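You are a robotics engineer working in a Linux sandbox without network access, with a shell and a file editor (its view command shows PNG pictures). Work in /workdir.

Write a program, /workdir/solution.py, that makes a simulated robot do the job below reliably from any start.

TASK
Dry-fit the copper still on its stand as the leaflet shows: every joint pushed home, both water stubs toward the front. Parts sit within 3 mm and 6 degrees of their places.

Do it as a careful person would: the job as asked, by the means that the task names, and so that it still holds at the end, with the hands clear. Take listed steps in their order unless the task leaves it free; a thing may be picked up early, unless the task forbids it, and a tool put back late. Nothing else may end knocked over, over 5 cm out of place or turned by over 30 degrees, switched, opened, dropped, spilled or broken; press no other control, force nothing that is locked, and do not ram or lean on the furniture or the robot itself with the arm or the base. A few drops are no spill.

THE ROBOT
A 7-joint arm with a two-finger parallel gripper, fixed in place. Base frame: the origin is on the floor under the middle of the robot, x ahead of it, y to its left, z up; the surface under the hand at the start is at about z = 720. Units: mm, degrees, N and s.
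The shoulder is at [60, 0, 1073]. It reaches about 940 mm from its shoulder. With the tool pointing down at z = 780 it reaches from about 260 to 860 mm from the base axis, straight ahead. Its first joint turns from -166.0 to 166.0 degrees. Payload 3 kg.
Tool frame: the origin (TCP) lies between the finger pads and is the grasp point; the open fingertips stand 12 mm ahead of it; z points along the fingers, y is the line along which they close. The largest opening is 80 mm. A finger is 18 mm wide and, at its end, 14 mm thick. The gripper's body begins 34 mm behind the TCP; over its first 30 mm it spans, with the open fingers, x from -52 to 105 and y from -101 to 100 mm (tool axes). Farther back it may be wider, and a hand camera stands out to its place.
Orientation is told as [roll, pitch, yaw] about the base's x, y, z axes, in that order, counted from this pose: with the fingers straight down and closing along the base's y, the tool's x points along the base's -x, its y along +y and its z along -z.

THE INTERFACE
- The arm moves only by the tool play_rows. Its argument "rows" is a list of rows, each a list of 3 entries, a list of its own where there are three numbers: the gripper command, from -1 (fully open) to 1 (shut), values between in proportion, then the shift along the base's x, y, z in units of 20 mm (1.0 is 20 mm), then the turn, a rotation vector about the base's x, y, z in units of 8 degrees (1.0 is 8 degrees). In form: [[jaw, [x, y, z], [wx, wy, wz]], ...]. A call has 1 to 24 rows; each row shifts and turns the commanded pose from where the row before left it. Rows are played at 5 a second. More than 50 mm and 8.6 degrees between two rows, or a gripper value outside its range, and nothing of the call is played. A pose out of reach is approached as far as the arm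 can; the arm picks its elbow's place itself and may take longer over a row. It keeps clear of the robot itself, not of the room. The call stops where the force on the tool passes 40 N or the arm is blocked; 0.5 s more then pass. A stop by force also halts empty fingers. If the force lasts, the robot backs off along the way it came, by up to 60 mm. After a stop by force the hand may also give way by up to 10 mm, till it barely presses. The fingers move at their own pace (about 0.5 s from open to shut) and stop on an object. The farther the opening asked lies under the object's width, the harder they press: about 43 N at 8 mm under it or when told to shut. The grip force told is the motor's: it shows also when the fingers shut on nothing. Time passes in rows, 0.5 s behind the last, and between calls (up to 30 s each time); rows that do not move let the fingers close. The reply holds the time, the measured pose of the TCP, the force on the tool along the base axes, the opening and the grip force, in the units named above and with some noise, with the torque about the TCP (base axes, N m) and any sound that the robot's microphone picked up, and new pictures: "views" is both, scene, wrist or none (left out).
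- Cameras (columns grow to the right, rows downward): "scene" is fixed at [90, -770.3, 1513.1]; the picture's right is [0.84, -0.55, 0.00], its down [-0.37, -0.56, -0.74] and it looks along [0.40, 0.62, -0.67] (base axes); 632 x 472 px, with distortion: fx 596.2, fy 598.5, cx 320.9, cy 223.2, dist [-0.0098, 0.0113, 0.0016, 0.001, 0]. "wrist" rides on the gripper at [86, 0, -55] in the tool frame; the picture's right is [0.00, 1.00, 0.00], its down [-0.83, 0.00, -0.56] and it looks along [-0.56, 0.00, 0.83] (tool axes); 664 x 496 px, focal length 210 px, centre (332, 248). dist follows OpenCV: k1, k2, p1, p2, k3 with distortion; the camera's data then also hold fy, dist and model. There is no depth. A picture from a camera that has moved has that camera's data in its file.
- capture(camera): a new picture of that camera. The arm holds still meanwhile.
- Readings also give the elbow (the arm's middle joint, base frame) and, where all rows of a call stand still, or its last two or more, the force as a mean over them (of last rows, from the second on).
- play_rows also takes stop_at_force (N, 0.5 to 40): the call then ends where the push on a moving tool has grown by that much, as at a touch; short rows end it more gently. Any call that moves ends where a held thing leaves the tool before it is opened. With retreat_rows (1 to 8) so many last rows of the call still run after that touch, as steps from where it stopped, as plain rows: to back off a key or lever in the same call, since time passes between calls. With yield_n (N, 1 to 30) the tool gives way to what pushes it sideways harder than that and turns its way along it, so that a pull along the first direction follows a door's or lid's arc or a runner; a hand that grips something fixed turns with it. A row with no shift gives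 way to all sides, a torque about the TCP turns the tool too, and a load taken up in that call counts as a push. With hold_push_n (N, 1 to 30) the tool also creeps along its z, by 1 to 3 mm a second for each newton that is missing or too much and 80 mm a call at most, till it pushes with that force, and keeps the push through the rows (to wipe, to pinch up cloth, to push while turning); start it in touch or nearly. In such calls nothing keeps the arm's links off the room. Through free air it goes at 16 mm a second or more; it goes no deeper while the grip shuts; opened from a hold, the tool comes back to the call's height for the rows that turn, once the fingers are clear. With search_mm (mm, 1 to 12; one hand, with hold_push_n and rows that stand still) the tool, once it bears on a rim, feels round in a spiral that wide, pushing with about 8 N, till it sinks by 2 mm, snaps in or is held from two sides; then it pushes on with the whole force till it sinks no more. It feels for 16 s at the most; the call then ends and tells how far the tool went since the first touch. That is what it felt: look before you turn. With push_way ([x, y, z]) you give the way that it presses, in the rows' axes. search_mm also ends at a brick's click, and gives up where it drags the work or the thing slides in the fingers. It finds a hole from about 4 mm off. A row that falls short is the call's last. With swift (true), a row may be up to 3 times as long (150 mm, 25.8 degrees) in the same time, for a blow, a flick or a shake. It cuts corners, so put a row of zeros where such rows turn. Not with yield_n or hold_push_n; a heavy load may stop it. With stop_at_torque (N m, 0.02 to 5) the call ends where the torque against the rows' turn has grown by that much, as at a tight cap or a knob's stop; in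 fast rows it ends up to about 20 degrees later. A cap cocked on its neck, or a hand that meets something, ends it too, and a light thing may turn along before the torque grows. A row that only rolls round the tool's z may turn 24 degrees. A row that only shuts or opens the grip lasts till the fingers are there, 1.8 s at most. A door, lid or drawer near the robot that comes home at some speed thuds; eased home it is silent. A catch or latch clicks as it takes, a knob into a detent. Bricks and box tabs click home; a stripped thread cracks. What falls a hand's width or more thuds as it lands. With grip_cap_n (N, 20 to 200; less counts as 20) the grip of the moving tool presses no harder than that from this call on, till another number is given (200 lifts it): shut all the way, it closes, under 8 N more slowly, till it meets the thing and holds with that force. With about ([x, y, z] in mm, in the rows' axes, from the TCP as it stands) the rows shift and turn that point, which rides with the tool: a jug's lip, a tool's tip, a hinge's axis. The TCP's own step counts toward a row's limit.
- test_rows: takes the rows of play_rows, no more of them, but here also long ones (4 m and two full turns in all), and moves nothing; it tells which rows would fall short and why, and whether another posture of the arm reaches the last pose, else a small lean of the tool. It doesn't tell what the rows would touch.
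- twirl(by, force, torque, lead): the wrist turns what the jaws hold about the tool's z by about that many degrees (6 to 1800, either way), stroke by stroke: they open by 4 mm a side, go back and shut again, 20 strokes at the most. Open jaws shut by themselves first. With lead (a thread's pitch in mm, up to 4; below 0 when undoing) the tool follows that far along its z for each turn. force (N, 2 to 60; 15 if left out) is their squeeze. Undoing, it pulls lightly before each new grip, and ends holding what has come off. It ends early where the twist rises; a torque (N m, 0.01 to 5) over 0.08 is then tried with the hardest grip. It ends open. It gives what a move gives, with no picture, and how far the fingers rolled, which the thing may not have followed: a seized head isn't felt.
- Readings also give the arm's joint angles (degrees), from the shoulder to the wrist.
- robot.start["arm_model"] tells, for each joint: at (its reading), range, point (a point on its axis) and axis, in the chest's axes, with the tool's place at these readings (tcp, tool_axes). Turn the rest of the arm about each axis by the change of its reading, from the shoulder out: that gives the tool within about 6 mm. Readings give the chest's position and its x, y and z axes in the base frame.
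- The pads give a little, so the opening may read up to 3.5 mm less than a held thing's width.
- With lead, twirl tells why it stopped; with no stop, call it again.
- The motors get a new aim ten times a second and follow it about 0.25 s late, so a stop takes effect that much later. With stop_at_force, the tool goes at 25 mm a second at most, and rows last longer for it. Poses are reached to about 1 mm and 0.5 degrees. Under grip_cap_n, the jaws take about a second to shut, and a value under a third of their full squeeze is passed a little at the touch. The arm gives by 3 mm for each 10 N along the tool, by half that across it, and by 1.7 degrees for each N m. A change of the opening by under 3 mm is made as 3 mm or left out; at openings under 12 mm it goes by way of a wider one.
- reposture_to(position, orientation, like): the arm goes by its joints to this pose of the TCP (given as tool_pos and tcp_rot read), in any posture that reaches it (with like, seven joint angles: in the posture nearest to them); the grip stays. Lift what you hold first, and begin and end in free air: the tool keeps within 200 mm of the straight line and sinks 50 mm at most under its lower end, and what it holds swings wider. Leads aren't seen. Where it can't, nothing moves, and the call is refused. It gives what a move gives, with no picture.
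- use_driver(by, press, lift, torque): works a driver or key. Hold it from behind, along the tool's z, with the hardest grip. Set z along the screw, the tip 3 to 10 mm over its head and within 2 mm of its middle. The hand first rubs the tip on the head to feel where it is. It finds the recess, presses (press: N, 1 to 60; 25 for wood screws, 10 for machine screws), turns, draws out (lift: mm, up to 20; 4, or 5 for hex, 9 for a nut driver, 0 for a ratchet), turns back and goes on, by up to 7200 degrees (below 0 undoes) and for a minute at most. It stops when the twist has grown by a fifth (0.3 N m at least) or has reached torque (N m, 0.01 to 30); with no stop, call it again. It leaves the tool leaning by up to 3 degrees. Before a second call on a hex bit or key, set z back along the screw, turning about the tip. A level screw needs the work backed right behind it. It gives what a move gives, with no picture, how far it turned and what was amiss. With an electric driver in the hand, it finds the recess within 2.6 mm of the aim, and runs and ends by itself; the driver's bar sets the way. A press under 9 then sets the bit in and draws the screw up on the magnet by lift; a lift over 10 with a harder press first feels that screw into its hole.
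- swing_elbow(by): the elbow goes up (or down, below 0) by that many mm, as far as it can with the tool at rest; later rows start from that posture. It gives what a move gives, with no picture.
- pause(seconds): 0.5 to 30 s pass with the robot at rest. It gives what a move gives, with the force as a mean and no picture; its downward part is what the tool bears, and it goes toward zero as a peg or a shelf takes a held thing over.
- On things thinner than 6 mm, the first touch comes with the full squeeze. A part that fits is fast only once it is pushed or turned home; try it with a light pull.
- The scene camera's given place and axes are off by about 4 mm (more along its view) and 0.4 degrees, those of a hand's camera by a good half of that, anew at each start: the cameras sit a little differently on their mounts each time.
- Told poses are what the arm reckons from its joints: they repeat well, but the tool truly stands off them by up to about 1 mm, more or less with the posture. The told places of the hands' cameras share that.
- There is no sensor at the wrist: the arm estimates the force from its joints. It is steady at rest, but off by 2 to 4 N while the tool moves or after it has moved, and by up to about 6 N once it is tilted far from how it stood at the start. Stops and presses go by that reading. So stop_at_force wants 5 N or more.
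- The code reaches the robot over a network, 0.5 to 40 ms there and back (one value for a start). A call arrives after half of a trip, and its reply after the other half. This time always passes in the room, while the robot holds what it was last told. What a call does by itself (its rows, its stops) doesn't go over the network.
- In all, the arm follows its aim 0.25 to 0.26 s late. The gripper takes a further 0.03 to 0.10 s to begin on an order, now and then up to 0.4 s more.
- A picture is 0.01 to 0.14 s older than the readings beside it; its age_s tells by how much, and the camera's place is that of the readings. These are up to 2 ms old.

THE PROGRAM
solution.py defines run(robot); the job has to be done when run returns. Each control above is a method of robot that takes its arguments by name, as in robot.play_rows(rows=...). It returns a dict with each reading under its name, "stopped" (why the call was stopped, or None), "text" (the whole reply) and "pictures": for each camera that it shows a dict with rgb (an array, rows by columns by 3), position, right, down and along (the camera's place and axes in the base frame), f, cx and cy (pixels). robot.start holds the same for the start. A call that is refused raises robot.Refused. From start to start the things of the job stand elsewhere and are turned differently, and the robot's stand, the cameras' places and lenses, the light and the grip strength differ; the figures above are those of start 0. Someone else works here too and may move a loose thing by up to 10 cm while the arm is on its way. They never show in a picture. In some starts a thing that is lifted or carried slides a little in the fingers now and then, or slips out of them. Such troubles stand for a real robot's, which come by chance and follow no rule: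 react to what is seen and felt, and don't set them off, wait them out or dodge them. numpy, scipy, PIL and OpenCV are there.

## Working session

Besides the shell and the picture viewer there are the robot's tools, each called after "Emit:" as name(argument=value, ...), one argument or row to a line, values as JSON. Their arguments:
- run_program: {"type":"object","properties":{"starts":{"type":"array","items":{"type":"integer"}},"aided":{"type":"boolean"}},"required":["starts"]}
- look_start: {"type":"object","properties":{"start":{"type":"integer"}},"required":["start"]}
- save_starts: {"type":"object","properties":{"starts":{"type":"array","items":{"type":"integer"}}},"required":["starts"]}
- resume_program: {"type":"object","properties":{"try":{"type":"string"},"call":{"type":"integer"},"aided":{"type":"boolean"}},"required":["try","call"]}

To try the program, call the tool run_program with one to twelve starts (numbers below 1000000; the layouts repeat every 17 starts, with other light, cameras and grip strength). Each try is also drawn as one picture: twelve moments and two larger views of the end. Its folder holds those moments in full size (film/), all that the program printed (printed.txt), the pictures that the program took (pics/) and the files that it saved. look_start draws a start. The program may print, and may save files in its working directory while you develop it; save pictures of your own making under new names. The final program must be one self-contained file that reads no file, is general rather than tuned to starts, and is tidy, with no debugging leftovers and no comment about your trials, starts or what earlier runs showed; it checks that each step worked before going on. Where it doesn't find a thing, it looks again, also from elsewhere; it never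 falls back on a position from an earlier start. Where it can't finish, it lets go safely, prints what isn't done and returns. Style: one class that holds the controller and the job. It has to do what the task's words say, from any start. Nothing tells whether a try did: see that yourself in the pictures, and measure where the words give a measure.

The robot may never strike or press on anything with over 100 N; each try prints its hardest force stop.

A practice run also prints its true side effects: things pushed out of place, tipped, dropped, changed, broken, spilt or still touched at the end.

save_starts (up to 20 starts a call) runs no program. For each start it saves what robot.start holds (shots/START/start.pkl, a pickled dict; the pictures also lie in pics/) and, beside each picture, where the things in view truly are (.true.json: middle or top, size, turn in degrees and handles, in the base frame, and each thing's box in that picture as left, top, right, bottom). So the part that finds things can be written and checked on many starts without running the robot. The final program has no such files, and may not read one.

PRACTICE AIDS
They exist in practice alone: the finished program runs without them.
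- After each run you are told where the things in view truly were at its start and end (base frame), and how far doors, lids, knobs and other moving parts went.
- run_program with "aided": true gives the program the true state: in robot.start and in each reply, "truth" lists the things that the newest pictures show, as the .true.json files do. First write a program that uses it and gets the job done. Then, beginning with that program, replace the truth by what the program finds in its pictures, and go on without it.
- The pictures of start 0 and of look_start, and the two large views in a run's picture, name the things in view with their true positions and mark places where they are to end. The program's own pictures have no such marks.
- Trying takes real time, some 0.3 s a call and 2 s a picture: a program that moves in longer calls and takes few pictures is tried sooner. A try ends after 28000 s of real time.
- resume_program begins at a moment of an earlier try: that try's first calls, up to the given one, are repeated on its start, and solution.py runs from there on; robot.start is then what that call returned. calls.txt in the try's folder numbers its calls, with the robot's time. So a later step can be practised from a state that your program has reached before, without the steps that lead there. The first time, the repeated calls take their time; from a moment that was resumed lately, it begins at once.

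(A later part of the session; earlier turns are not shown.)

```bash
cd /workdir; cat dev/src/00_head.py dev/src/10_arm.py
```

```text
"""Dry-fits the copper table still on its stand, in the order of the leaflet.

The wrist camera is calibrated on the stand, and every part is found and measured by fitting its
outline to the pictures. Grasps and paths are planned against a model of the arm and the table.
Lengths are in mm, angles in degrees; a pose is a 4 x 4 matrix in the robot's base frame.
"""
from collections import Counter
from itertools import product
from types import SimpleNamespace as Record
from warnings import catch_warnings, simplefilter

import cv2
import numpy as np
from numpy.linalg import inv, norm
from scipy.spatial import cKDTree
from scipy.spatial.transform import Rotation

X, Y, Z = np.eye(3)


def shift(vector):
    """The pose that only shifts."""
    pose = np.eye(4)
    pose[:3, 3] = vector
    return pose


def turn(axis, degrees=1.0, about=(0, 0, 0)):
    """The pose that turns by axis * degrees about a point."""
    pose = np.eye(4)
    pose[:3, :3] = Rotation.from_rotvec(np.asarray(axis, float) * degrees, degrees=True).as_matrix()
    pose[:3, 3] = about - pose[:3, :3] @ about
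    return pose


def apply(pose, points):
    return np.asarray(points, float) @ pose[:3, :3].T + pose[:3, 3]


def difference(a, b):
    """The shift and the rotation vector that lead from pose a to pose b."""
    return b[:3, 3] - a[:3, 3], Rotation.from_matrix(b[:3, :3] @ a[:3, :3].T).as_rotvec(degrees=True)


def moved(pose, step, spin):
    """The pose shifted by step and turned about its own origin by the rotation vector spin."""
    return shift(step) @ turn(spin, about=pose[:3, 3]) @ pose


def between(a, b, share):
    step, spin = difference(a, b)
    return moved(a, step * share, spin * share)


def angle(a, b):
    return np.degrees(np.arctan2(norm(np.cross(a, b)), np.dot(a, b)))


def aligning(a, b, about):
    """The least turn about a point that takes direction a to direction b."""
    axis = np.cross(a, b)
    return turn(axis / (norm(axis) + 1e-12), angle(a, b), about)


def bearing(vector):
    return np.degrees(np.arctan2(vector[1], vector[0]))


def wrap(degrees):
    return (degrees + 180) % 360 - 180


def lathe(profile, bores=(0, 0), smooth=(), frame=np.eye(4)):
    """A turned shell: its (radius, height) corners, its end bores and the corners that show no edge."""
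    return Record(profile=np.array(profile, float), bores=bores, smooth=smooth, frame=frame)


def tube(radius, length, bore):
    return lathe([(radius, 0), (radius, length)], (bore, bore))


def skin(lathes, grow=0.0, spacing=5):
    """Points spread over turned shells, `grow` mm outside their surface."""
    points = []
    for shell in lathes:
        profile = shell.profile + (grow, 0)
        profile[[0, -1], 1] += -grow, grow
        for a, b in zip(profile, profile[1:]):
            for radius, height in np.linspace(a, b, int(norm(b - a) / spacing) + 2):
                around = np.linspace(0, 2 * np.pi, 4 * int(1.6 * radius / spacing + 2), endpoint=False)
                ring = np.c_[radius * np.cos(around), radius * np.sin(around), 0 * around + height]
                points.append(apply(shell.frame, ring))
    return np.vstack(points)


def shape(*lathes, boxes=()):
    """A body made of turned shells and boxes."""
    return Record(lathes=lathes, boxes=np.array(boxes, float).reshape(-1, 2, 3), points=skin(lathes))


# The parts, each with its origin in the middle of its foot.
ALONG_X = turn(Y, 90)
BRANCH = shift((0, 0, 29)) @ ALONG_X
SHAPES = {
    "boiler": shape(lathe([(59.8, 0), (59.8, 85.4)], (0, 58.65))),
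    "cone": shape(lathe([(61.2, 0), (61.2, 9.3), (57, 9.3), (30.2, 45.9), (26.2, 46), (26.2, 58.5)],
                        (60, 24.75), smooth=(4,))),
    "collar": shape(tube(28.6, 26.6, 27.35)),
    "cap": shape(lathe([(26, 0), (26, 11), (30, 11.1), (30, 12.3), (22.5, 12.3), (22.5, 27.3)],
                       (24.8, 21.3), smooth=(1, 2, 4))),
    "column": shape(tube(20.5, 80.3, 19.2)),
    "reducer": shape(lathe([(22.15, 0), (22.15, 31.4), (10.7, 49), (9.05, 50.7), (9.05, 68)],
                           (20.8, 7.75), smooth=(2,))),
    "stub": shape(tube(7.9, 46, 6.9)),
    "pipe": shape(tube(7.85, 273.9, 6.9)),
    "jacket": shape(tube(11, 120, 10.15)),
    "tee": shape(lathe([(12.35, 0), (12.35, 40), (8.95, 44), (8.95, 57.7)], (11.15, 7.95), smooth=(1, 2)),
                 lathe([(8.95, 11), (8.95, 26.7)], (0, 7.9), smooth=(0,), frame=BRANCH)),
    "swan neck": shape(
        lathe([(9, -66), (9, -50), (7.8, -49.9), (7.8, 49.9), (9, 50), (9, 66)], smooth=(0, 2, 3, 5),
              frame=shift((0, 0, 27.1)) @ ALONG_X),
        *[lathe([(9.1, 0), (9.1, 16)], (7.9, 0), smooth=(1,), frame=shift((x, 0, 0))) for x in (-75, 75)],
        *[lathe([(8, -8), (8, 8)], smooth=(0, 1), frame=shift((73 * side, 0, 24.5)) @ turn(Y, -45 * side))
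          for side in (-1, 1)]),
}

PIPE_TOP = shape(lathe([(7.85, 220), (7.85, 273.9)], (0, 6.9), smooth=(0,)))

KIT = ("boiler", "cone", "collar", "cap", "column", "reducer", "stub", "pipe", "tee", "stub", "jacket", "tee", "stub",
       "swan neck")
SEARCH_ORDER = ("boiler", "cone", "swan neck", "cap", "reducer", "collar", "column", "pipe", "jacket", "stub", "tee")
FOUND, SURE = 1.15, 1.55  # scores of a part in the overview
CLOSE_BLURS = (5, 3, 1.6, 0.9, 0.6)  # pixels, from the first round of a fit to the last
GONE, SEEN = 0.25, 0.36  # shares of an outline that the pictures confirm

# How each part can rest, and the steps in which it is tried turned about the vertical.
UPRIGHT, LYING, UPSIDE_DOWN = np.eye(4), turn(X, 90), turn(X, 180)
RESTS = {
    "boiler": [(UPRIGHT, [0]), (turn(X, 9), range(0, 360, 45)), (LYING, range(0, 360, 20))],
    "cone": [(UPRIGHT, [0]), (turn(X, 9), range(0, 360, 45))],
    "collar": [(UPRIGHT, [0]), (LYING, range(0, 180, 15))],
    "cap": [(UPRIGHT, [0]), (UPSIDE_DOWN, [0]), (turn(X, 70), range(0, 360, 20)), (turn(X, 116), range(0, 360, 20))],
    "column": [(UPRIGHT, [0]), (LYING, range(0, 180, 10))],
    "reducer": [(UPRIGHT, [0]), (LYING, range(0, 360, 15))],
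    "stub": [(UPRIGHT, [0]), (LYING, range(0, 180, 15))],
    "pipe": [(UPRIGHT, [0]), (LYING, range(0, 180, 3))],
    "jacket": [(UPRIGHT, [0]), (LYING, range(0, 180, 6))],
    "tee": [(UPRIGHT, range(0, 360, 20)), (UPSIDE_DOWN, range(0, 360, 20))] + [
        (LYING @ turn(Z, roll), range(0, 360, 15)) for roll in (-10, 35, 70, 110, 145, 190)],
    "swan neck": [(UPRIGHT, range(0, 180, 5)), (turn(Y, 4.6), range(0, 360, 5)), (LYING, range(0, 360, 5))],
}
KEYED = ("tee", "swan neck")
REVERSIBLE = ("collar", "column", "stub", "pipe", "jacket")

# Where each part can be gripped, the best place first: a point of the part and the width there.
HOLDS = {
    "boiler": [((0, 59.2, 73), 1.2)], "cone": [((0, 0, 60), 52.4)], "collar": [((0, 0, 19), 57.2)],
    "cap": [((0, 0, 26), 45)], "column": [((0, 0, 66), 41), ((0, 0, 55), 41)],
    "reducer": [((0, 0, 64), 18.1), ((0, 0, 22), 44.3)],
    "stub": [((0, 0, height), 15.8) for height in (38, 31, 23, 25, 21)],
    "pipe": [((0, 0, height), 15.7) for height in (260, 130, 160)],
    "jacket": [((0, 0, height), 22) for height in (95, 75, 110, 60)],
    "tee": [((0, 0, height), 24.6 if height < 40 else 17.9) for height in (33, 9, 5, 52, 56)],
    "swan neck": [((x, 0, 27.1), 15.6) for x in (0, -25, 25)],
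}


def template(body, count=120):
    """Points just inside a body and points in the air round it."""
    inside, outside = skin(body.lathes, -2, 3), skin(body.lathes, 7, 4)
    outside = outside[cKDTree(body.points).query(outside)[0] > 6]
    return [np.random.default_rng(0).permutation(points)[:count] for points in (inside, outside)]


TEMPLATES = {kind: template(body) for kind, body in SHAPES.items()}
PART_CLOUDS = {kind: cKDTree(skin(body.lathes, spacing=3)) for kind, body in SHAPES.items()}
TILTS = (0, 15, 30, 45, 52, 58, 65, 72, 80, 90, 100, 108, 112, 122, 128, 135, 150, 165, 180)
ROLLS = {"swan neck": (0, -25, 25, -80, 80)}
HOVER, LIFTS = 50, {"pipe": 70, "jacket": 55}

# The kit's frame lies on the board under the middle of the stand; x runs from the boiler to the
# condenser and y to the back.
BOILER_AT, SOCKET_AT = np.array([-55.0, 0, 0]), np.array([95.0, 0, 0])
BOARD, PLATE = ((-420, -185, -12), (420, 115, 0)), ((-140, -75, 0), (140, 75, 10))
TABLE_LEVEL, WALL_AT = -12, 430
SOCKET = shape(lathe([(14, 10), (14, 80.4)], (0, 9.05), frame=shift(SOCKET_AT)))
STAND = shape(*SOCKET.lathes, boxes=[PLATE, BOARD])
PINS = shape(*[lathe([(5, 10), (5, 14), (2, 21.5)], smooth=(0, 1), frame=shift(BOILER_AT) @ turn(Z, way) @ shift(65.4 * X))
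               for way in (30, 150, 270)])
PEGS = shape(*[lathe([(radius, 0), (radius, height), (0.1, height + 0.1)], frame=shift((x, y, 0)))
               for x, y, radius, height in ((215, 70, 19, 14), (-215, -120, 20, 12), (290, -10, 10, 16), (370, -5, 6.5, 12),
                                            (210, -10, 7, 14), (295, 75, 6.5, 50), (370, 75, 9.5, 30), (-75, -140, 7, 8),
                                            (75, -140, 7, 8))])
CRADLES, CRADLE_LEVEL = np.array([(240, -100, 0), (310, -100, 0)], float), 8
CHOCKS = np.array([at + (x, side * y, z) for at in CRADLES for x, side, y, z in
                   product((-11.5, -8.5, 8.5, 11.5), (-1, 1), (11, 14, 17), (2, 5, 8, 11, 14))])
FITTINGS = np.vstack([SOCKET.points, PINS.points, PEGS.points, CHOCKS])
SPACE_CORNER, SPACE_CELLS, CELL = np.array([-612, -300, TABLE_LEVEL]), (408, 240, 50), 3

# The leaflet's steps: the part, the earlier steps whose parts it goes onto (none: the stand), its place
# on the first of them, and how far before its seat it has to get past a rim.
TO_FRONT = turn(Z, -90)
RISER, PIPE, LOWER_TEE, LOWER_STUB, JACKET, UPPER_TEE, UPPER_STUB, SWAN_NECK = range(6, 14)
THREADED, WATER_STUBS = (LOWER_TEE, JACKET, UPPER_TEE), (LOWER_STUB, UPPER_STUB)
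STEPS = [Record(name=name, kind=kind, bases=bases, place=place, gates=gates) for name, kind, bases, place, gates in (
    ("boiler", "boiler", (), shift(BOILER_AT + 10 * Z), (12,)),
    ("vapour cone", "cone", (0,), shift(77 * Z), (8.4,)),
    ("collar", "collar", (1,), shift(46 * Z), (12.5,)),
    ("cap", "cap", (2,), shift(15.2 * Z), (11.4,)),
    ("column tube", "column", (3,), shift(12 * Z), (15.3,)),
    ("reducer", "reducer", (4,), shift(52.7 * Z), (27.6,)),
    ("riser stub", "stub", (5,), shift(55.7 * Z), (12.3,)),
    ("condenser pipe", "pipe", (), shift(SOCKET_AT + 40.3 * Z), (40.1,)),
    ("lower tee", "tee", (PIPE,), shift(97.8 * Z) @ TO_FRONT @ UPSIDE_DOWN, (233.8,)),
    ("lower water stub", "stub", (LOWER_TEE,), BRANCH @ shift(15 * Z), (11.7,)),
    ("water jacket", "jacket", (PIPE, LOWER_TEE), shift(78.8 * Z), (195.1, 19)),
    ("upper tee", "tee", (PIPE, JACKET), shift(179.8 * Z) @ TO_FRONT, (94.1, 19)),
    ("upper water stub", "stub", (UPPER_TEE,), BRANCH @ shift(15 * Z), (11.7,)),
    ("swan neck", "swan neck", (RISER, PIPE), shift((75, 0, 33)), (13,)))]
SURVEY, CHECK, ATTEMPTS = -1, len(STEPS), 14
SWAN_ENDS = np.array([-75 * X, 75 * X])
HOPS = sorted(((i + j / 2, j * 0.866) for i, j in product(range(-4, 5), repeat=2) if abs(i + j) < 5), key=norm)

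# The arm: modified Denavit-Hartenberg rows (a, d, alpha, sign and offset of the reading).
LINKS = ((0, 0, 0, 1, 0), (0, 0, -90, 1, 0), (0, 316, 90, 1, 0), (82.5, 0, 90, -1, 0),
         (-82.5, 384, -90, 1, 0), (0, 0, 90, -1, 180), (88, 0, 90, 1, 0))
FLANGE = shift((0, 0, 207)) @ turn(Z, 180)
JOINT_RANGE = np.array([(-145, 145), (-85, 85), (-145, 145), (38, 166), (-145, 145), (-20, 140), (-191, 101)], float)
EASY_POSTURE = np.array([0, 0, 0, 115, 0, 65, -45.0])
ARM_BALLS = np.array([  # link, centre and radius
    (2, 0, 0, -150, 62), (2, 0, 0, -80, 62), (2, 82, 60, 0, 60), (3, 0, 0, 0, 60), (3, 0, 0, 60, 60),
    (3, -82, 70, 0, 62), (4, 0, 0, -250, 62), (4, 0, 20, -200, 60), (4, 0, 70, -150, 42), (4, 0, 85, -100, 38),
    (4, 0, 90, -50, 40), (4, 0, 80, 0, 54), (4, 0, 35, 0, 56), (5, 0, 0, 8, 56), (5, 45, 5, 0, 52),
    (5, 88, 38, 0, 48), (5, 88, 5, 0, 48), (5, 88, -25, 0, 48)], float)
HAND_BOXES = np.array([
    ((-21, -102, -104), (21, 102, -35)), ((-53, -19, -88), (-20, 19, -46)), ((-32, -32, -112), (32, 32, -70)),
    ((-30, -92, -150), (30, 104, -104)), ((-44, -22, -165), (44, 22, -110)), ((-36, -36, -165), (36, 36, -110)),
    ((20, -9, -104), (55, 9, -78)), ((55, -9, -92), (80, 9, -66)), ((74, -14, -87), (108, 14, -52))], float)
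FINGER_BOXES = np.array([((-9, 0, -9), (9, 14, 12)), ((-10, 6, -20), (10, 22, -9)), ((-11, 9, -36), (11, 27, -20))], float)
BOX_CORNERS = np.array(list(product((False, True), repeat=3)))
FINGERS_DOWN = turn(Y, 180)
CAMERA_MOUNT = shift((85.5, 0, -55)) @ turn(Y, -34.23) @ turn(Z, 90)
SIGHT_LINE = turn(Y, -57)
SLIDING, SWINGING = (6, 0.2, 6, 0.05, 0.05, 0.05), (6, 0.3, 6, 0.5, 4, 0.5)  # how a part may move between the pads


class Setback(Exception):
    """A step did not work out."""


class StillBuilder:
    """The controller and the job."""

    def __init__(self, robot):
        self.robot = robot
        self.reading = robot.start
        self.aim = self.tool
        self.opening = 80.0
        model = robot.start["arm_model"]
        self.shoulder = np.add(robot.start["chest position"], model["point"][0])
        self.mount = CAMERA_MOUNT
        self.kit = None
        self.parts = []
        self.fitted = {}
        self.done = set()
        self.tries = Counter()
        self.tried = []
        self.held = None
        self.tones = {}
        self.lens = self.view(robot.start["pictures"]["wrist"], robot.start)
        self.log = []  #D
        self.clutter = np.zeros((0, 3))

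    # ---------------------------------------------------------------- the arm's model

    def link_frames(self, joints):
        """The frames of the seven links and of the tool, for an array of postures."""
        joints = np.atleast_2d(joints)
        frame, frames = shift(self.shoulder), []
        for reading, (a, d, alpha, sign, offset) in zip(joints.T, LINKS):
            theta, alpha = np.radians(sign * reading + offset), np.radians(alpha)
            c, s, ca, sa = np.cos(theta), np.sin(theta), np.cos(alpha), np.sin(alpha)
            step = np.zeros((len(joints), 4, 4))
            step[:, :3, 0] = np.stack([c, s * ca, s * sa], 1)
            step[:, :3, 1] = np.stack([-s, c * ca, c * sa], 1)
            step[:, :, 2:] = ((0, a), (-sa, -sa * d), (ca, ca * d), (0, 1))
            frame = frame @ step
            frames.append(frame)
        return np.stack(frames + [frame @ FLANGE], 1)

    def tool_at(self, joints):
        return self.link_frames(joints)[0, 7]

    def in_reach(self, pose):
        return norm(apply(pose, -FLANGE[:3, 3]) - self.shoulder) < 800

    def solve(self, joints, pose, rounds=6, relax=0.0):
        """Leads postures to a tool pose by least joint motion; tells which of them arrive."""
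        joints = np.array(joints, float, ndmin=2)
        signs = np.array([link[3] for link in LINKS])[:, None]
        half_range = np.ptp(JOINT_RANGE, axis=1) / 2
        for left in range(rounds, -1, -1):
            frames = self.link_frames(joints)
            tool, axes = frames[:, 7], frames[:, :7, :3, 2] * signs
            spin = Rotation.from_matrix(pose[:3, :3] @ tool[:, :3, :3].transpose(0, 2, 1)).as_rotvec()
            error = np.c_[(pose[:3, 3] - tool[:, :3, 3]) / 300, spin]
            if not left or (not relax and abs(error).max() < 3e-4):
                break
            levers = (tool[:, None, :3, 3] - frames[:, :7, :3, 3]) / 300
            jacobian = np.concatenate([np.cross(axes, levers), axes], 2)
            inverse = jacobian @ inv(jacobian.transpose(0, 2, 1) @ jacobian + 1e-3 * np.eye(6))
            step = np.degrees(inverse @ error[..., None])
            if relax and left > 3:
                off = (joints - JOINT_RANGE.mean(1)) / half_range
                wish = (relax * ((EASY_POSTURE - joints) * (0.3, 1, 1, 0, 0.3, 0.3, 0) - 150 * off ** 7))[..., None]
                step += wish - inverse @ (jacobian.transpose(0, 2, 1) @ wish)
            joints += step[..., 0] / np.maximum(1, abs(step).max(1) / 25)
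            if relax:
                joints = np.clip(joints, *JOINT_RANGE.T)
        inside = ((joints >= JOINT_RANGE[:, 0] - 3) & (joints <= JOINT_RANGE[:, 1] + 3)).all(1)
        return joints, inside & (norm(error, axis=1) < 4e-3)

    def postures(self, pose):
        """Different postures that reach a pose, the handiest first."""
        way = bearing(pose[:3, 3] - 200 * pose[:3, 2] - self.shoulder)
        seeds = [(way + swing, 10, -swing, 115, roll, 65, wrist)
                 for swing, roll, wrist in product((-45, 45), (-70, 0, 70), (-140, -45, 50))]
        eased, ok = self.solve(seeds + [self.joints], pose, 22, relax=0.2)
        found = list(eased[ok])
        found += list(np.compress(*self.solve(self.joints, pose, 12)[::-1], axis=0))
        if found:
            swung = [best + (swing, 0, -swing, 0, 0, 0, 0) for best in found[:1] for swing in (-50, 50)]
            found += list(np.compress(*self.solve(swung, pose, 10)[::-1], axis=0))
        different = []
        for joints in sorted(found, key=self.awkwardness):
            if all(abs(joints - other).max() > 15 for other in different):
                different.append(joints)
        return different[:5]

    def awkwardness(self, joints):
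        off = (joints - JOINT_RANGE.mean(1)) / np.ptp(JOINT_RANGE, axis=1) * 2
        return (off ** 6).sum() + (joints[2] / 90) ** 2 + abs(joints - self.joints).max() / 150

    def follow(self, joints, poses):
        """The postures that the arm passes along these poses, or None where it cannot."""
        passed = []
        for pose in poses:
            (joints,), (ok,) = self.solve(joints, pose)
            if not ok:
                return None
            passed.append(joints)
        return np.array(passed)

    @staticmethod
    def line(*corners, spacing=20):
        """Poses along straight lines through the corners."""
        poses = [corners[0]]
        for a, b in zip(corners, corners[1:]):
            step, spin = difference(a, b)
            count = int(max(norm(step), 3 * norm(spin)) / spacing) + 1
            poses += [between(a, b, (i + 1) / count) for i in range(count)]
        return poses

    # ---------------------------------------------------------------- room to move in

    def obstacles(self, without=()):
        """Points on all that stands on the table, and on the robot's own foot."""
        foot = skin([lathe([(105, -340), (100, -200), (75, -150), (75, -40)])], spacing=12) + self.shoulder
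        clouds = [foot, self.clutter] + ([] if self.kit is None else [apply(self.kit, FITTINGS)])
        clouds += [apply(part.pose, SHAPES[part.kind].points) for part in self.parts
                   if part is not self.held and not any(part is other for other in without)]
        return cKDTree(np.vstack(clouds))

    def headroom(self, points):
        """How far points are from the table, the board, the stand's plate and the wall behind."""
        if not self.parts:
            return points[..., 2] - 1020
        local = apply(inv(self.kit), points)
        slabs = self.box_distance(local.reshape(-1, 3), STAND.boxes).reshape(local.shape[:-1])
        return np.minimum.reduce([slabs, local[..., 2] - TABLE_LEVEL, WALL_AT - local[..., 1]])

    @staticmethod
    def box_distance(points, boxes):
        outside = np.maximum(boxes[:, 0] - points[:, None], points[:, None] - boxes[:, 1])
        return (norm(np.maximum(outside, 0), axis=2) + np.minimum(outside.max(2), 0)).min(1)

    @staticmethod
    def finger_boxes(opening, shut_to=None):
        """The fingers at an opening, or the space that they sweep as they shut."""
        left = FINGER_BOXES + np.outer((opening if shut_to is None else shut_to, opening), Y / 2)
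        return np.concatenate([left, np.sort(left * (1, -1, 1), axis=1)])

    def gap(self, pose, boxes, cloud, floor=True):
        """The least distance from boxes that ride on the tool to the obstacles (35 at most)."""
        points = apply(inv(pose), cloud.data)
        for axis, (low, high) in enumerate(zip(boxes.min((0, 1)), boxes.max((0, 1)))):
            points = points[(points[:, axis] > low - 35) & (points[:, axis] < high + 35)]
        least = self.box_distance(points, boxes).min(initial=35)
        if floor:
            corners = np.where(BOX_CORNERS[:, None], boxes[:, 1], boxes[:, 0])
            least = min(least, self.headroom(apply(pose, corners)).min())
        return least

    def arm_gap(self, postures, cloud):
        """The least distance from the arm's links to the obstacles, for each posture."""
        frames = self.link_frames(postures)[:, ARM_BALLS[:, 0].astype(int)]
        centres = (frames[..., :3, :3] @ ARM_BALLS[:, 1:4, None])[..., 0] + frames[..., :3, 3]
        distance = np.minimum(cloud.query(centres, distance_upper_bound=130)[0], self.headroom(centres))
        return (distance - ARM_BALLS[:, 4]).min(1)

    def all_gap(self, joints, cloud):
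        """The least distance from the arm, the hand and what it holds to the obstacles."""
        pose = self.tool_at(joints)
        least = min(self.arm_gap(joints, cloud)[0], self.gap(pose, HAND_BOXES, cloud),
                    self.gap(pose, self.finger_boxes(self.reading["width"]), cloud))
        if self.held:
            points = apply(pose @ self.held.in_hand, SHAPES[self.held.kind].points[::3])
            least = min(least, cloud.query(points, distance_upper_bound=60)[0].min(), self.headroom(points).min())
        return least

    def is_free(self, poses, margin, cloud):
        """Whether the arm can follow straight lines through these poses, clear of everything."""
        passed = self.follow(self.joints, self.line(self.tool, *poses, spacing=15))
        if passed is None:
            return False
        margin = min(margin, self.all_gap(passed[0], cloud) - 1)
        return all(self.all_gap(joints, cloud) >= margin for joints in passed[::-1])

    def route(self, goal):
        """Postures that lead from the present one to the goal, well clear of everything."""
        cloud, start = self.obstacles(), self.joints
        ends = [Record(joints=joints, pose=self.tool_at(joints), gap=self.all_gap(joints, cloud)) for joints in (start, goal)]
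        top = max(end.pose[2, 3] for end in ends)
        tucked = np.array([0, -25, 0, 105, 0, 100, 0.0]) + (start + goal) / 2 * (1, 0, 0, 0, 0, 0, 1)

        def raised(end, up, aside, way):
            way += bearing(self.shoulder - end.pose[:3, 3])
            pose = shift(Z * (top + up - end.pose[2, 3]) + apply(turn(Z, way), aside * X)) @ end.pose
            (joints,), (ok,) = self.solve(end.joints, pose, 12)
            return joints if ok else self.solve(joints, pose, 16, relax=0.1)[0][0]

        def clear(leg, margin):
            for joints in np.vstack([leg[4::8], leg[::2]]):
                place = self.tool_at(joints)[:3, 3]
                allowed = min([margin] + [end.gap - 2 + 0.1 * norm(place - end.pose[:3, 3]) for end in ends])
                if self.all_gap(joints, cloud) < allowed:
                    return False
            return True

        def detours(margin):
            yield []
            for via, aside, up in product((0, 1), (0, 70, 150), (0, 50, 110, 180, 260, 340)):
                yield [raised(ends[0], up, aside, 0), *[tucked] * via, raised(ends[1], up, aside, 0)]
            for up, *ways in product((0, 110, 260), *[range(0, 360, 72)] * 2) if margin < 20 else ():
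                yield [raised(end, up, 120, way) for end, way in zip(ends, ways)]

        for margin in (30, 14, 7):
            for detour in detours(margin):
                stops = [start, *detour, goal]
                legs = [np.linspace(a, b, int(abs(b - a).max() / 1.5) + 2)[1:] for a, b in zip(stops, stops[1:])]
                if all(clear(leg, margin) for leg in legs[::-1]):
                    return np.vstack(legs)
        raise Setback("no clear way for the arm")

    # ---------------------------------------------------------------- motion

    @staticmethod
    def pose_of(position, angles):
        pose = shift(position)
        pose[:3, :3] = Rotation.from_euler("xyz", angles, degrees=True).as_matrix()
        return pose @ FINGERS_DOWN

    @staticmethod
    def told(pose):
        """A tool pose as the robot keeps it: position and angles in tenths."""
        with catch_warnings():
            simplefilter("ignore")
            angles = Rotation.from_matrix((pose @ FINGERS_DOWN)[:3, :3]).as_euler("xyz", degrees=True)
        return pose[:3, 3].round(1).tolist(), angles.round(1).tolist()

    @property
    def tool(self):
        return self.pose_of(self.reading["tool_pos"], self.reading["tcp_rot"])

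    @property
    def joints(self):
        return np.array(self.reading["joint angles"], float)

    def play(self, poses, rest=0, **options):
        """Moves through the poses, one a row. Tells whether the move ran to its end."""
        poses = list(poses)
        poses += [poses[-1] if poses else self.aim] * rest
        for first in range(0, len(poses), 24):
            batch = [self.pose_of(*self.told(pose)) for pose in [self.aim] + poses[first:first + 24]]
            steps = [difference(a, b) for a, b in zip(batch, batch[1:])]
            rows = [[1 - self.opening / 40, (step / 20).tolist(), (spin / 8).tolist()] for step, spin in steps]
            self.reading = self.robot.play_rows(rows=rows, **options)
            self.aim = batch[-1]
            if self.reading["stopped"]:
                self.aim = self.aim_after_stop(batch)
            if self.held and not self.is_holding():
                raise Setback(f"the {self.held.kind} slipped out of the fingers")
            if self.reading["stopped"]:
                return False
        return True

    def is_holding(self):
        return self.reading["width"] > self.held.width / 2

    def aim_after_stop(self, batch):
        """The commanded pose after a stop: on the rows' line after a touch, else where the tool is."""
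        if "row's line" not in self.reading["stopped"]:
            return self.tool
        poses = self.line(*batch, spacing=0.1)
        return min(poses, key=lambda pose: norm(pose[:3, 3] - self.reading["tool_pos"]))

    def paced(self, poses, pace):
        """Rows along a chain of poses: at most `pace` mm each, with a gentle start and end."""
        poses = [self.aim] + list(poses)
        steps = [difference(a, b) for a, b in zip(poses, poses[1:])]
        clock = np.cumsum([0] + [max(norm(step) / pace, norm(spin) / 7.5, 1e-6) for step, spin in steps])
        count = int(clock[-1] + (2 if pace > 12 and clock[-1] > 0.4 else 1))
        share = np.minimum(1, np.minimum(np.arange(1, count + 1), np.arange(count, 0, -1)) / (2 if pace > 12 else 1))
        marks = np.interp(np.cumsum(share) / share.sum() * clock[-1], clock, range(len(poses)))
        index = np.minimum(marks.astype(int), len(poses) - 2)
        return [between(poses[i], poses[i + 1], mark - i) for i, mark in zip(index, marks)]

    def glide(self, *poses, pace=25, rest=0):
        """Moves along straight lines through free air."""
        if not self.play(self.paced(poses, pace), rest):
            raise Setback(self.reading["stopped"])

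    def settle(self, pose, within=0.6):
        """Moves to a pose in free air and takes out what the arm stays off it."""
        self.glide(pose, pace=15, rest=1)
        for _ in range(3):
            step, spin = difference(self.tool, pose)
            if norm(step) < within and norm(spin) < within:
                break
            self.play([moved(self.aim, step, spin)], rest=1)
            if norm(step) > 1.3 or norm(spin) > 0.7:
                self.aim = pose

    def travel(self, goal):
        """Takes the arm to a posture; plans anew whenever the elbow has gone its own way."""
        for _ in range(5):
            if self.trace(self.route(goal)):
                break
        else:
            raise Setback("the arm does not take the planned posture")
        if norm(difference(self.tool, self.aim)[0]) > 3:
            self.play([], rest=3)
            pose, self.aim = self.aim, self.tool
            self.glide(pose, rest=1)

    def trace(self, path):
        """Leads the arm through postures, stretch by stretch; tells whether it kept to them."""
        while len(path):
            poses = self.link_frames(path)[:, 7]
            joints, count = self.joints, 0
            for wanted, pose in zip(path, poses):
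                (joints,), (ok,) = self.solve(joints, pose)
                if not ok or abs(joints - wanted).max() > 9:
                    break
                count += 1
            if count == len(path) or count >= 20:
                count = count if count == len(path) else count - 5
                self.glide(*poses[:count], pace=32 if self.held else 45)
                how = "glide"  #D
            else:
                count = min(len(path), count + 18)
                self.reposture(path[count - 1], poses[:count])
                how = "reposture"  #D
            if abs(self.joints - path[count - 1]).max() > 15:
                self.say("STRAYED", how, path[count - 1].round(), self.joints.round())  #D
                return False
            path = path[count:]
        return True

    def reposture(self, joints, poses):
        """A short stretch by the joints, where the elbow has to go another way than it would."""
        position, angles = self.told(poses[-1])
        try:
            self.reading = self.robot.reposture_to(position=position, orientation=angles, like=joints.tolist())
        except self.robot.Refused:
            self.glide(*poses)
            return
        self.aim = poses[-1]
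        if self.reading["stopped"]:
            self.aim = self.tool
            raise Setback(self.reading["stopped"])

    def set_fingers(self, opening):
        self.opening = float(np.clip(opening, 0, 80))
        self.play([], rest=1)
```

```bash
cd /workdir; cat dev/src/20_see.py dev/src/30_kit.py
```

```text
    # ---------------------------------------------------------------- pictures and outlines

    def view(self, picture, reading):
        """A wrist picture with the tool's pose, as brightness and two colour differences."""
        left, _, right = np.linalg.svd(np.c_[picture["right"], picture["down"], picture["along"]])
        tool = shift(reading["tool_pos"])
        tool[:3, :3] = left @ right @ CAMERA_MOUNT[:3, :3].T
        rgb = picture["rgb"].astype(np.float32)
        rgb *= 110 / max(rgb[:300].mean(), 30)
        image = cv2.GaussianBlur(rgb @ np.float32([[.33, 1.1, .3], [.45, -1.1, .3], [.22, 0, -.6]]), (0, 0), 0.5)
        grain = np.median(norm(image[:300, 1:] - image[:300, :-1], axis=2))
        return Record(tool=tool, rgb=rgb, image=image, faint=2.5 + 0.8 * grain, opening=reading["width"],
                      focus=picture["f"], centre=np.array([picture["cx"], picture["cy"]]) - 0.5,
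                      held=self.carried())

    def carried(self):
        """What the hand holds, as a list of bodies with their poses in the tool's frame."""
        return [(SHAPES[self.held.kind], self.held.in_hand)] if self.held else []

    def snap(self):
        return self.view(self.robot.capture(camera="wrist")["pictures"]["wrist"], self.reading)

    def project(self, view, points):
        """Pixels, depths and whether the points are inside the picture."""
        local = apply(inv(view.tool @ self.mount), points)
        depth = np.maximum(local[..., 2:], 1)
        pixels = local[..., :2] / depth * view.focus + view.centre
        inside = (local[..., 2] > 15) & ((pixels > 4) & (pixels < 2 * view.centre - 4)).all(-1)
        return pixels, depth, inside

    @staticmethod
    def behind_boxes(points, eye, boxes, grow):
        rays = (eye - points)[:, None]
        rays = np.where(abs(rays) < 1e-9, 1e-9, rays)
        a, b = (boxes[:, 0] - grow - points[:, None]) / rays, (boxes[:, 1] + grow - points[:, None]) / rays
        enter, leave = np.minimum(a, b).max(2), np.maximum(a, b).min(2)
        return ((enter < leave) & (leave > 0.003) & (enter < 1)).any(1)

    def behind_hand(self, view, points):
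        to_tool = inv(view.tool)
        boxes = np.concatenate([HAND_BOXES[:1], self.finger_boxes(view.opening)])
        points, eye = apply(to_tool, points), self.mount[:3, 3]
        return np.any([self.behind_boxes(points, eye, boxes, 0.8)] + [self.behind(*held, points, eye) for held in view.held], 0)

    def behind(self, body, pose, points, eye):
        """Which points a body hides from the eye."""
        hidden = self.behind_boxes(apply(inv(pose), points), apply(inv(pose), eye), body.boxes, -0.2)
        for shell in body.lathes:
            to_shell = inv(pose @ shell.frame)
            start = apply(to_shell, points)
            ray = apply(to_shell, eye) - start
            length = norm(ray, axis=1, keepdims=True)
            ray /= length
            radius, height = shell.profile[:, 0] - 0.4, shell.profile[:, 1].copy()
            height[[0, -1]] += 0.15, -0.15
            rise = np.maximum(np.diff(height), 1e-3)
            slope = np.diff(radius) / rise
            here, change = radius[:-1] + slope * (start[:, 2:] - height[:-1]), slope * ray[:, 2:]
            a = (ray[:, :2] ** 2).sum(1, keepdims=True) - change ** 2 + 1e-12
            b = (ray[:, :2] * start[:, :2]).sum(1, keepdims=True) - here * change
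            root = b * b - a * ((start[:, :2] ** 2).sum(1, keepdims=True) - here ** 2)
            for side in (1, -1):
                far = (side * np.sqrt(np.maximum(root, 0)) - b) / a
                share = (start[:, 2:] + far * ray[:, 2:] - height[:-1]) / rise
                hidden |= ((root > 0) & (far > 0.3) & (far < length) & (share >= 0) & (share <= 1)).any(1)
        return hidden

    def outline(self, body, pose, eye, spacing):
        """Points on a body's visible edges, with tangents, outward directions and polarity.

        The polarity is 1 at a bore's edge (darker inside), -1 at the rim round it and 0 elsewhere.
        """
        pieces = []

        def add(frame, points, tangents, outward, polarity):
            tangents, outward = (np.broadcast_to(v, points.shape) @ frame[:3, :3].T for v in (tangents, outward))
            pieces.append((apply(frame, points), tangents, outward, np.full(len(points), polarity)))

        def add_line(frame, a, b, outward):
            count = int(np.clip(norm(b - a) / spacing, 1, 40))
            add(frame, a + (np.arange(count)[:, None] + 0.5) / count * (b - a), b - a, outward, 0)

        for shell in body.lathes:
            frame, profile = pose @ shell.frame, shell.profile
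            seen_from = apply(inv(frame), eye)
            rings = {i: (*corner, 0) for i, corner in enumerate(profile) if i not in shell.smooth}
            for end, bore, side in ((0, shell.bores[0], -1), (len(profile) - 1, shell.bores[1], 1)):
                if bore and side * (seen_from[2] - profile[end, 1]) > 0:
                    rings[end], rings[-1 - end] = (*profile[end], -1), (bore, profile[end, 1], 1)
            for radius, height, polarity in rings.values():
                around = np.linspace(0, 2 * np.pi, int(np.clip(2 * np.pi * radius / spacing, 10, 90)), endpoint=False)
                outward = np.c_[np.cos(around), np.sin(around), 0 * around]
                add(frame, outward * radius + height * Z, np.cross(Z, outward), outward, polarity)
            for (r0, z0), (r1, z1) in zip(profile, profile[1:]):
                if z1 - z0 > 3:
                    cosine = (r0 + (r1 - r0) / (z1 - z0) * (seen_from[2] - z0)) / (norm(seen_from[:2]) + 1e-9)
                    for side in (1, -1) if abs(cosine) < 1 else ():
                        around = np.arctan2(seen_from[1], seen_from[0]) + side * np.arccos(cosine)
                        outward = np.array([np.cos(around), np.sin(around), 0])
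                        add_line(frame, outward * r0 + z0 * Z, outward * r1 + z1 * Z, outward)
        for (x0, y0, _), (x1, y1, top) in body.boxes:
            corners = np.array([(x0, y0, top), (x1, y0, top), (x1, y1, top), (x0, y1, top)])
            for a, b in zip(corners, np.roll(corners, 1, 0)):
                add_line(pose, a, b, np.cross(Z, b - a))
        points, *rest = (np.concatenate(column) for column in zip(*pieces))
        seen = ~self.behind(body, pose, points, eye)
        return [column[seen] for column in (points, *rest)]

    def edges(self, body, pose, view, reach, others):
        """Looks across the outline, `reach` pixels either way, for edges in the picture."""
        camera = view.tool @ self.mount
        eye = camera[:3, 3]
        middle = apply(pose, body.points.mean(0))
        points, tangents, outward, polarity = self.outline(body, pose, eye, max(1.5, 3 * norm(eye - middle) / view.focus))
        pixels, depth, seen = self.project(view, points)
        seen &= ~self.behind_hand(view, points)
        for other, other_pose in others:
            if seen.any():
                seen[seen] = ~self.behind(other, other_pose, points[seen], eye)
        if seen.sum() < 5:
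            return None
        share = seen.mean()
        points, tangents, outward, polarity, pixels, depth = (
            column[seen] for column in (points, tangents, outward, polarity, pixels, depth))
        slope = (view.focus * camera[:3, :2].T - (pixels - view.centre)[..., None] * camera[:3, 2]) / depth[..., None]
        along = (slope @ tangents[..., None])[..., 0]
        along /= norm(along, axis=1, keepdims=True) + 1e-9
        across = along[:, ::-1] * (1, -1)
        across *= np.where(np.einsum("ni,nij,nj->n", across, slope, outward) < 0, -1, 1)[:, None]
        offsets = np.arange(-reach - 1, reach + 1.1, 0.5)
        profile = 0
        for side in (-1, 0, 1):
            where = np.float32((pixels + side * along)[:, None] + offsets[:, None] * across[:, None])
            profile += cv2.remap(view.image, where, None, cv2.INTER_CUBIC, borderMode=cv2.BORDER_REPLICATE) / 3
        change = profile[:, 2:] - profile[:, :-2]
        strength = norm(change, axis=2)
        before, here, after = strength[:, :-2], strength[:, 1:-1], strength[:, 2:]
        peak = (here > before) & (here >= after)
        weight = peak * (here ** 2 / (here ** 2 + view.faint ** 2)) ** 2
        weight *= np.where(polarity[:, None] * change[:, 1:-1, 0] < 0, 0.1, 1)
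        place = offsets[2:-2] + peak * 0.25 * (before - after) / np.minimum(before - 2 * here + after, -1e-6)
        return Record(points=points, pixels=pixels, polarity=polarity, place=place, weight=weight, view=view, share=share,
                      gain=np.einsum("ni,nij->nj", across, slope))

    @staticmethod
    def match(found, expected, blur):
        """For each outline point the edge near its expected offset, and how sure that is."""
        near = found.weight * np.exp(-0.5 * ((found.place - expected[:, None]) / blur) ** 2)
        total = near.sum(1)
        return (near * found.place).sum(1) / (total + 1e-9), total / (total + 0.15) * found.weight.max(1)

    def fit(self, body, pose, views, spread, frame=None, blurs=(3, 1.6, 0.9, 0.6), others=(), prior=None,
            calibrate=False):
        """Fits a body's pose to the pictures; returns it with the share of the outline that is seen.

        `spread` tells how far the pose may stray from `prior` along and about the axes of `frame`.
        With `calibrate` the camera's place on the hand is fitted too.
        """
        frame = shift(pose[:3, 3]) if frame is None else frame
        prior = pose if prior is None else prior
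        stiffness = np.r_[spread, (4, 4, 4, 0.5, 0.5, 0.5)][:12 if calibrate else 6] ** -2.0
        for blur in blurs:
            seen = [self.edges(body, pose, view, int(2 * blur + 2), others) for view in views]
            seen = [found for found in seen if found]
            if not seen:
                return pose, 0.0
            stray = np.concatenate(difference(np.eye(4), inv(frame) @ pose @ inv(prior) @ frame))
            if calibrate:
                stray = np.r_[stray, np.concatenate(difference(np.eye(4), inv(CAMERA_MOUNT) @ self.mount))]
            for found in seen:
                movers = [(frame, 1)] + [(found.view.tool @ self.mount, -1)] * calibrate
                found.rows = np.hstack([sign * effect @ mover[:3, :3] for mover, sign in movers for effect in (
                    found.gain, np.radians(np.cross(found.points - mover[:3, 3], found.gain)))])
            step = np.zeros(len(stiffness))
            for _ in range(5):
                matrix, vector = np.diag(stiffness), -stiffness * stray
                for found in seen:
                    offset, weight = self.match(found, found.rows @ step, blur)
                    weighted = found.rows.T * weight / max(blur, 1) ** 2
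                    matrix, vector = matrix + weighted @ found.rows, vector + weighted @ offset
                step = np.linalg.solve(matrix, vector)
            pose = frame @ shift(step[:3]) @ turn(step[3:6]) @ inv(frame) @ pose
            if calibrate:
                self.mount = self.mount @ shift(step[6:9]) @ turn(step[9:])
        hits = [(found.weight * np.exp(-(found.place - (found.rows @ step)[:, None]) ** 2)).max(1) for found in seen]
        return pose, np.concatenate(hits).mean()

    def viewpoints(self, point, distance, azimuth, slant, off_axis=(25, 10, 40)):
        """Tool poses from which the camera sees a point, those nearest the wish first.

        The camera looks along `azimuth` and `slant` degrees off the vertical; the point lies
        `off_axis` degrees from the fingers' direction.
        """
        options = []
        for swing, lean, (rank, off), farther in product(range(-180, 180, 20), (0, -15, 15, 30), enumerate(off_axis),
                                                        (1, 1.3, 1.7)):
            cost = abs(swing) / 30 + abs(lean) / 15 + rank * 0.7 + 5 * (farther - 1)
            options.append((cost, azimuth + swing, slant + lean, off, distance * farther))
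        for _, way, lean, off, far in sorted(options):
            eye = apply(shift(point) @ turn(Z, way) @ turn(Y, -lean), far * Z)
            yield shift(eye) @ turn(Z, way) @ turn(Y, off - lean) @ FINGERS_DOWN @ shift(-self.mount[:3, 3])

    def look_from(self, poses, margin=25):
        """Goes to the first of these poses that is free and in easy reach, and takes a picture."""
        cloud, poses = self.obstacles(), list(poses)
        hand = np.concatenate([HAND_BOXES, self.finger_boxes(self.opening)])
        for limit, pose in [*product([2.2], poses[:80]), *product([np.inf], poses)]:
            if self.in_reach(pose) and self.gap(pose, hand, cloud) >= margin:
                for joints in self.postures(pose):
                    if self.awkwardness(joints) < limit and self.all_gap(joints, cloud) >= margin:
                        self.travel(joints)
                        self.play([], rest=1)
                        return self.snap()
        raise Setback("no place to look from")

    def look_across(self, points):
        """Pictures of some points from both sides of the hand's place, to which it comes back."""
        home, cloud, views = self.aim, self.obstacles(), []
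        lens = vars(self.lens) | dict(opening=self.reading["width"], held=self.carried())

        def handicap(pose):
            view = Record(**lens | dict(tool=pose))
            offset = (inv(home) @ pose)[:3, 3]
            seen = self.project(view, points)[2] & ~self.behind_hand(view, points)
            return abs(abs(offset[1]) - 40) / 50 + norm(offset[::2]) / 120 - 2 * seen.mean()

        for side in (1, -1):
            options = [shift(up * Z) @ home @ shift((0, side * across, -back))
                       for across, back, up in product((0, 20, 40, 60), (0, 30, 60, 90), (0, 35))]
            pose = next((pose for pose in sorted(options, key=handicap) if self.is_free([home, pose], 12, cloud)), home)
            self.glide(home, pose, rest=2)
            views.append(self.snap())
        self.glide(home)
        return views

    # ---------------------------------------------------------------- finding the kit

    @staticmethod
    def top_view(picture, level, grid):
        """A picture laid out on the level plane, and where it is valid."""
        local = (np.dstack([*grid, 0 * grid[0] + level]) - picture["position"]) @ np.c_[
            picture["right"], picture["down"], picture["along"]]
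        flat = local[..., :2] / np.maximum(local[..., 2:], 1)
        square = np.minimum((flat ** 2).sum(2, keepdims=True), 4)
        k1, k2 = picture.get("dist", (0, 0))[:2]
        pixels = flat * (1 + k1 * square + k2 * square ** 2) * (picture["f"], picture.get("fy", picture["f"]))
        pixels += picture["cx"], picture["cy"]
        rows, columns = picture["rgb"].shape[:2]
        valid = (square[..., 0] < 4) & (local[..., 2] > 50) & ((pixels > 0) & (pixels < (columns, rows))).all(2)
        if "dist" not in picture:
            valid &= pixels[..., 1] < picture["cy"] + 55
        image = cv2.remap(cv2.blur(picture["rgb"], (3, 3)), np.float32(pixels), None, cv2.INTER_LINEAR)
        return np.float32(image) + 5, np.float32(valid)

    def spot_kit(self, pictures, level=732, cell=8):
        """The rough pose of the green board with its dark stand on the wooden table, and its score."""
        grid = np.meshgrid(np.arange(-600, 1300, cell), np.arange(-1200, 1200, cell))
        layers = np.zeros((3, *grid[0].shape), np.float32)
        for picture in pictures:
            image, valid = self.top_view(picture, level, grid)
            redness = np.log(image[..., 0] / image[..., 1])
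            light = np.log(image.sum(2) / max(picture["rgb"].sum(2).mean(), 1))
            layers += np.stack([np.clip(redness, -0.2, 0.3), np.clip(light, -1, 0.2), 0 * light + 1]) * valid
        offsets = np.dstack(np.meshgrid(*[np.arange(-64, 65) * cell] * 2))

        def mean_in(layer, local, box, inner, outer):
            distance = np.maximum(box[0][:2] - local, local - box[1][:2]).max(2)
            kernel = np.float32((distance > inner) & (distance < outer))
            total, count = (cv2.filter2D(layers[i], -1, kernel / kernel.sum(), borderType=cv2.BORDER_CONSTANT)
                            for i in (layer, 2))
            return total / (count + 0.1)

        best = (-np.inf, None)
        for yaw in range(-180, 180, 4):
            local = offsets @ turn(Z, yaw)[:2, :2]
            green = mean_in(0, local, BOARD, 0, 35) - mean_in(0, local, BOARD, -45, 0)
            dark = mean_in(1, local, PLATE, 0, 30) - mean_in(1, local, PLATE, -45, 0)
            score = green + 0.5 * np.clip(dark, -1, 0.8 * np.maximum(green, 0) + 0.15)
            at = np.unravel_index(score.argmax(), score.shape)
            best = max(best, (score[at], shift((grid[0][at], grid[1][at], level)) @ turn(Z, yaw)), key=lambda b: b[0])
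        return best[1], best[0]

    def find_kit(self, look_round):
        """Finds the board; looks round from high up where the first pictures do not show it well."""
        pictures = list(self.robot.start["pictures"].values())
        for way in (None, 0, 60, -60, 120, -120)[look_round:]:
            if way is not None:
                self.look_from([turn(Z, way) @ shift((430, 0, 1200)) @ FINGERS_DOWN], margin=0)
                pictures += [self.robot.capture(camera=name)["pictures"][name] for name in ("wrist", "scene")]
            kit, score = self.spot_kit(pictures)
            if score > 0.15:
                self.kit = kit
                return
        raise Setback("the kit board was not found")

    def overview(self, swing=0):
        """Pictures of the table from above the tallest part, along its front and back along its rear."""
        spots = [(x, -90, 0) for x in (-450, -225, 0, 225, 450)] + [(x, 140, 0) for x in (400, 135, -135, -400)]
        side = -1 if apply(inv(self.kit), self.tool[:3, 3])[0] > 0 else 1
        return [self.look_from(self.viewpoints(spot, 410, bearing(self.kit[:3, 1]) + swing, 12, (14, 25)))
                for spot in apply(self.kit, np.multiply(spots, (side, 1, 1)))]

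    def calibrate(self, views):
        """Fits the kit's pose and the camera's place on the hand together."""
        self.kit, quality = self.fit(STAND, self.kit, views, (30, 30, 10, 0.02, 0.02, 5), blurs=(8, *CLOSE_BLURS),
                                     calibrate=True)
        return quality
```

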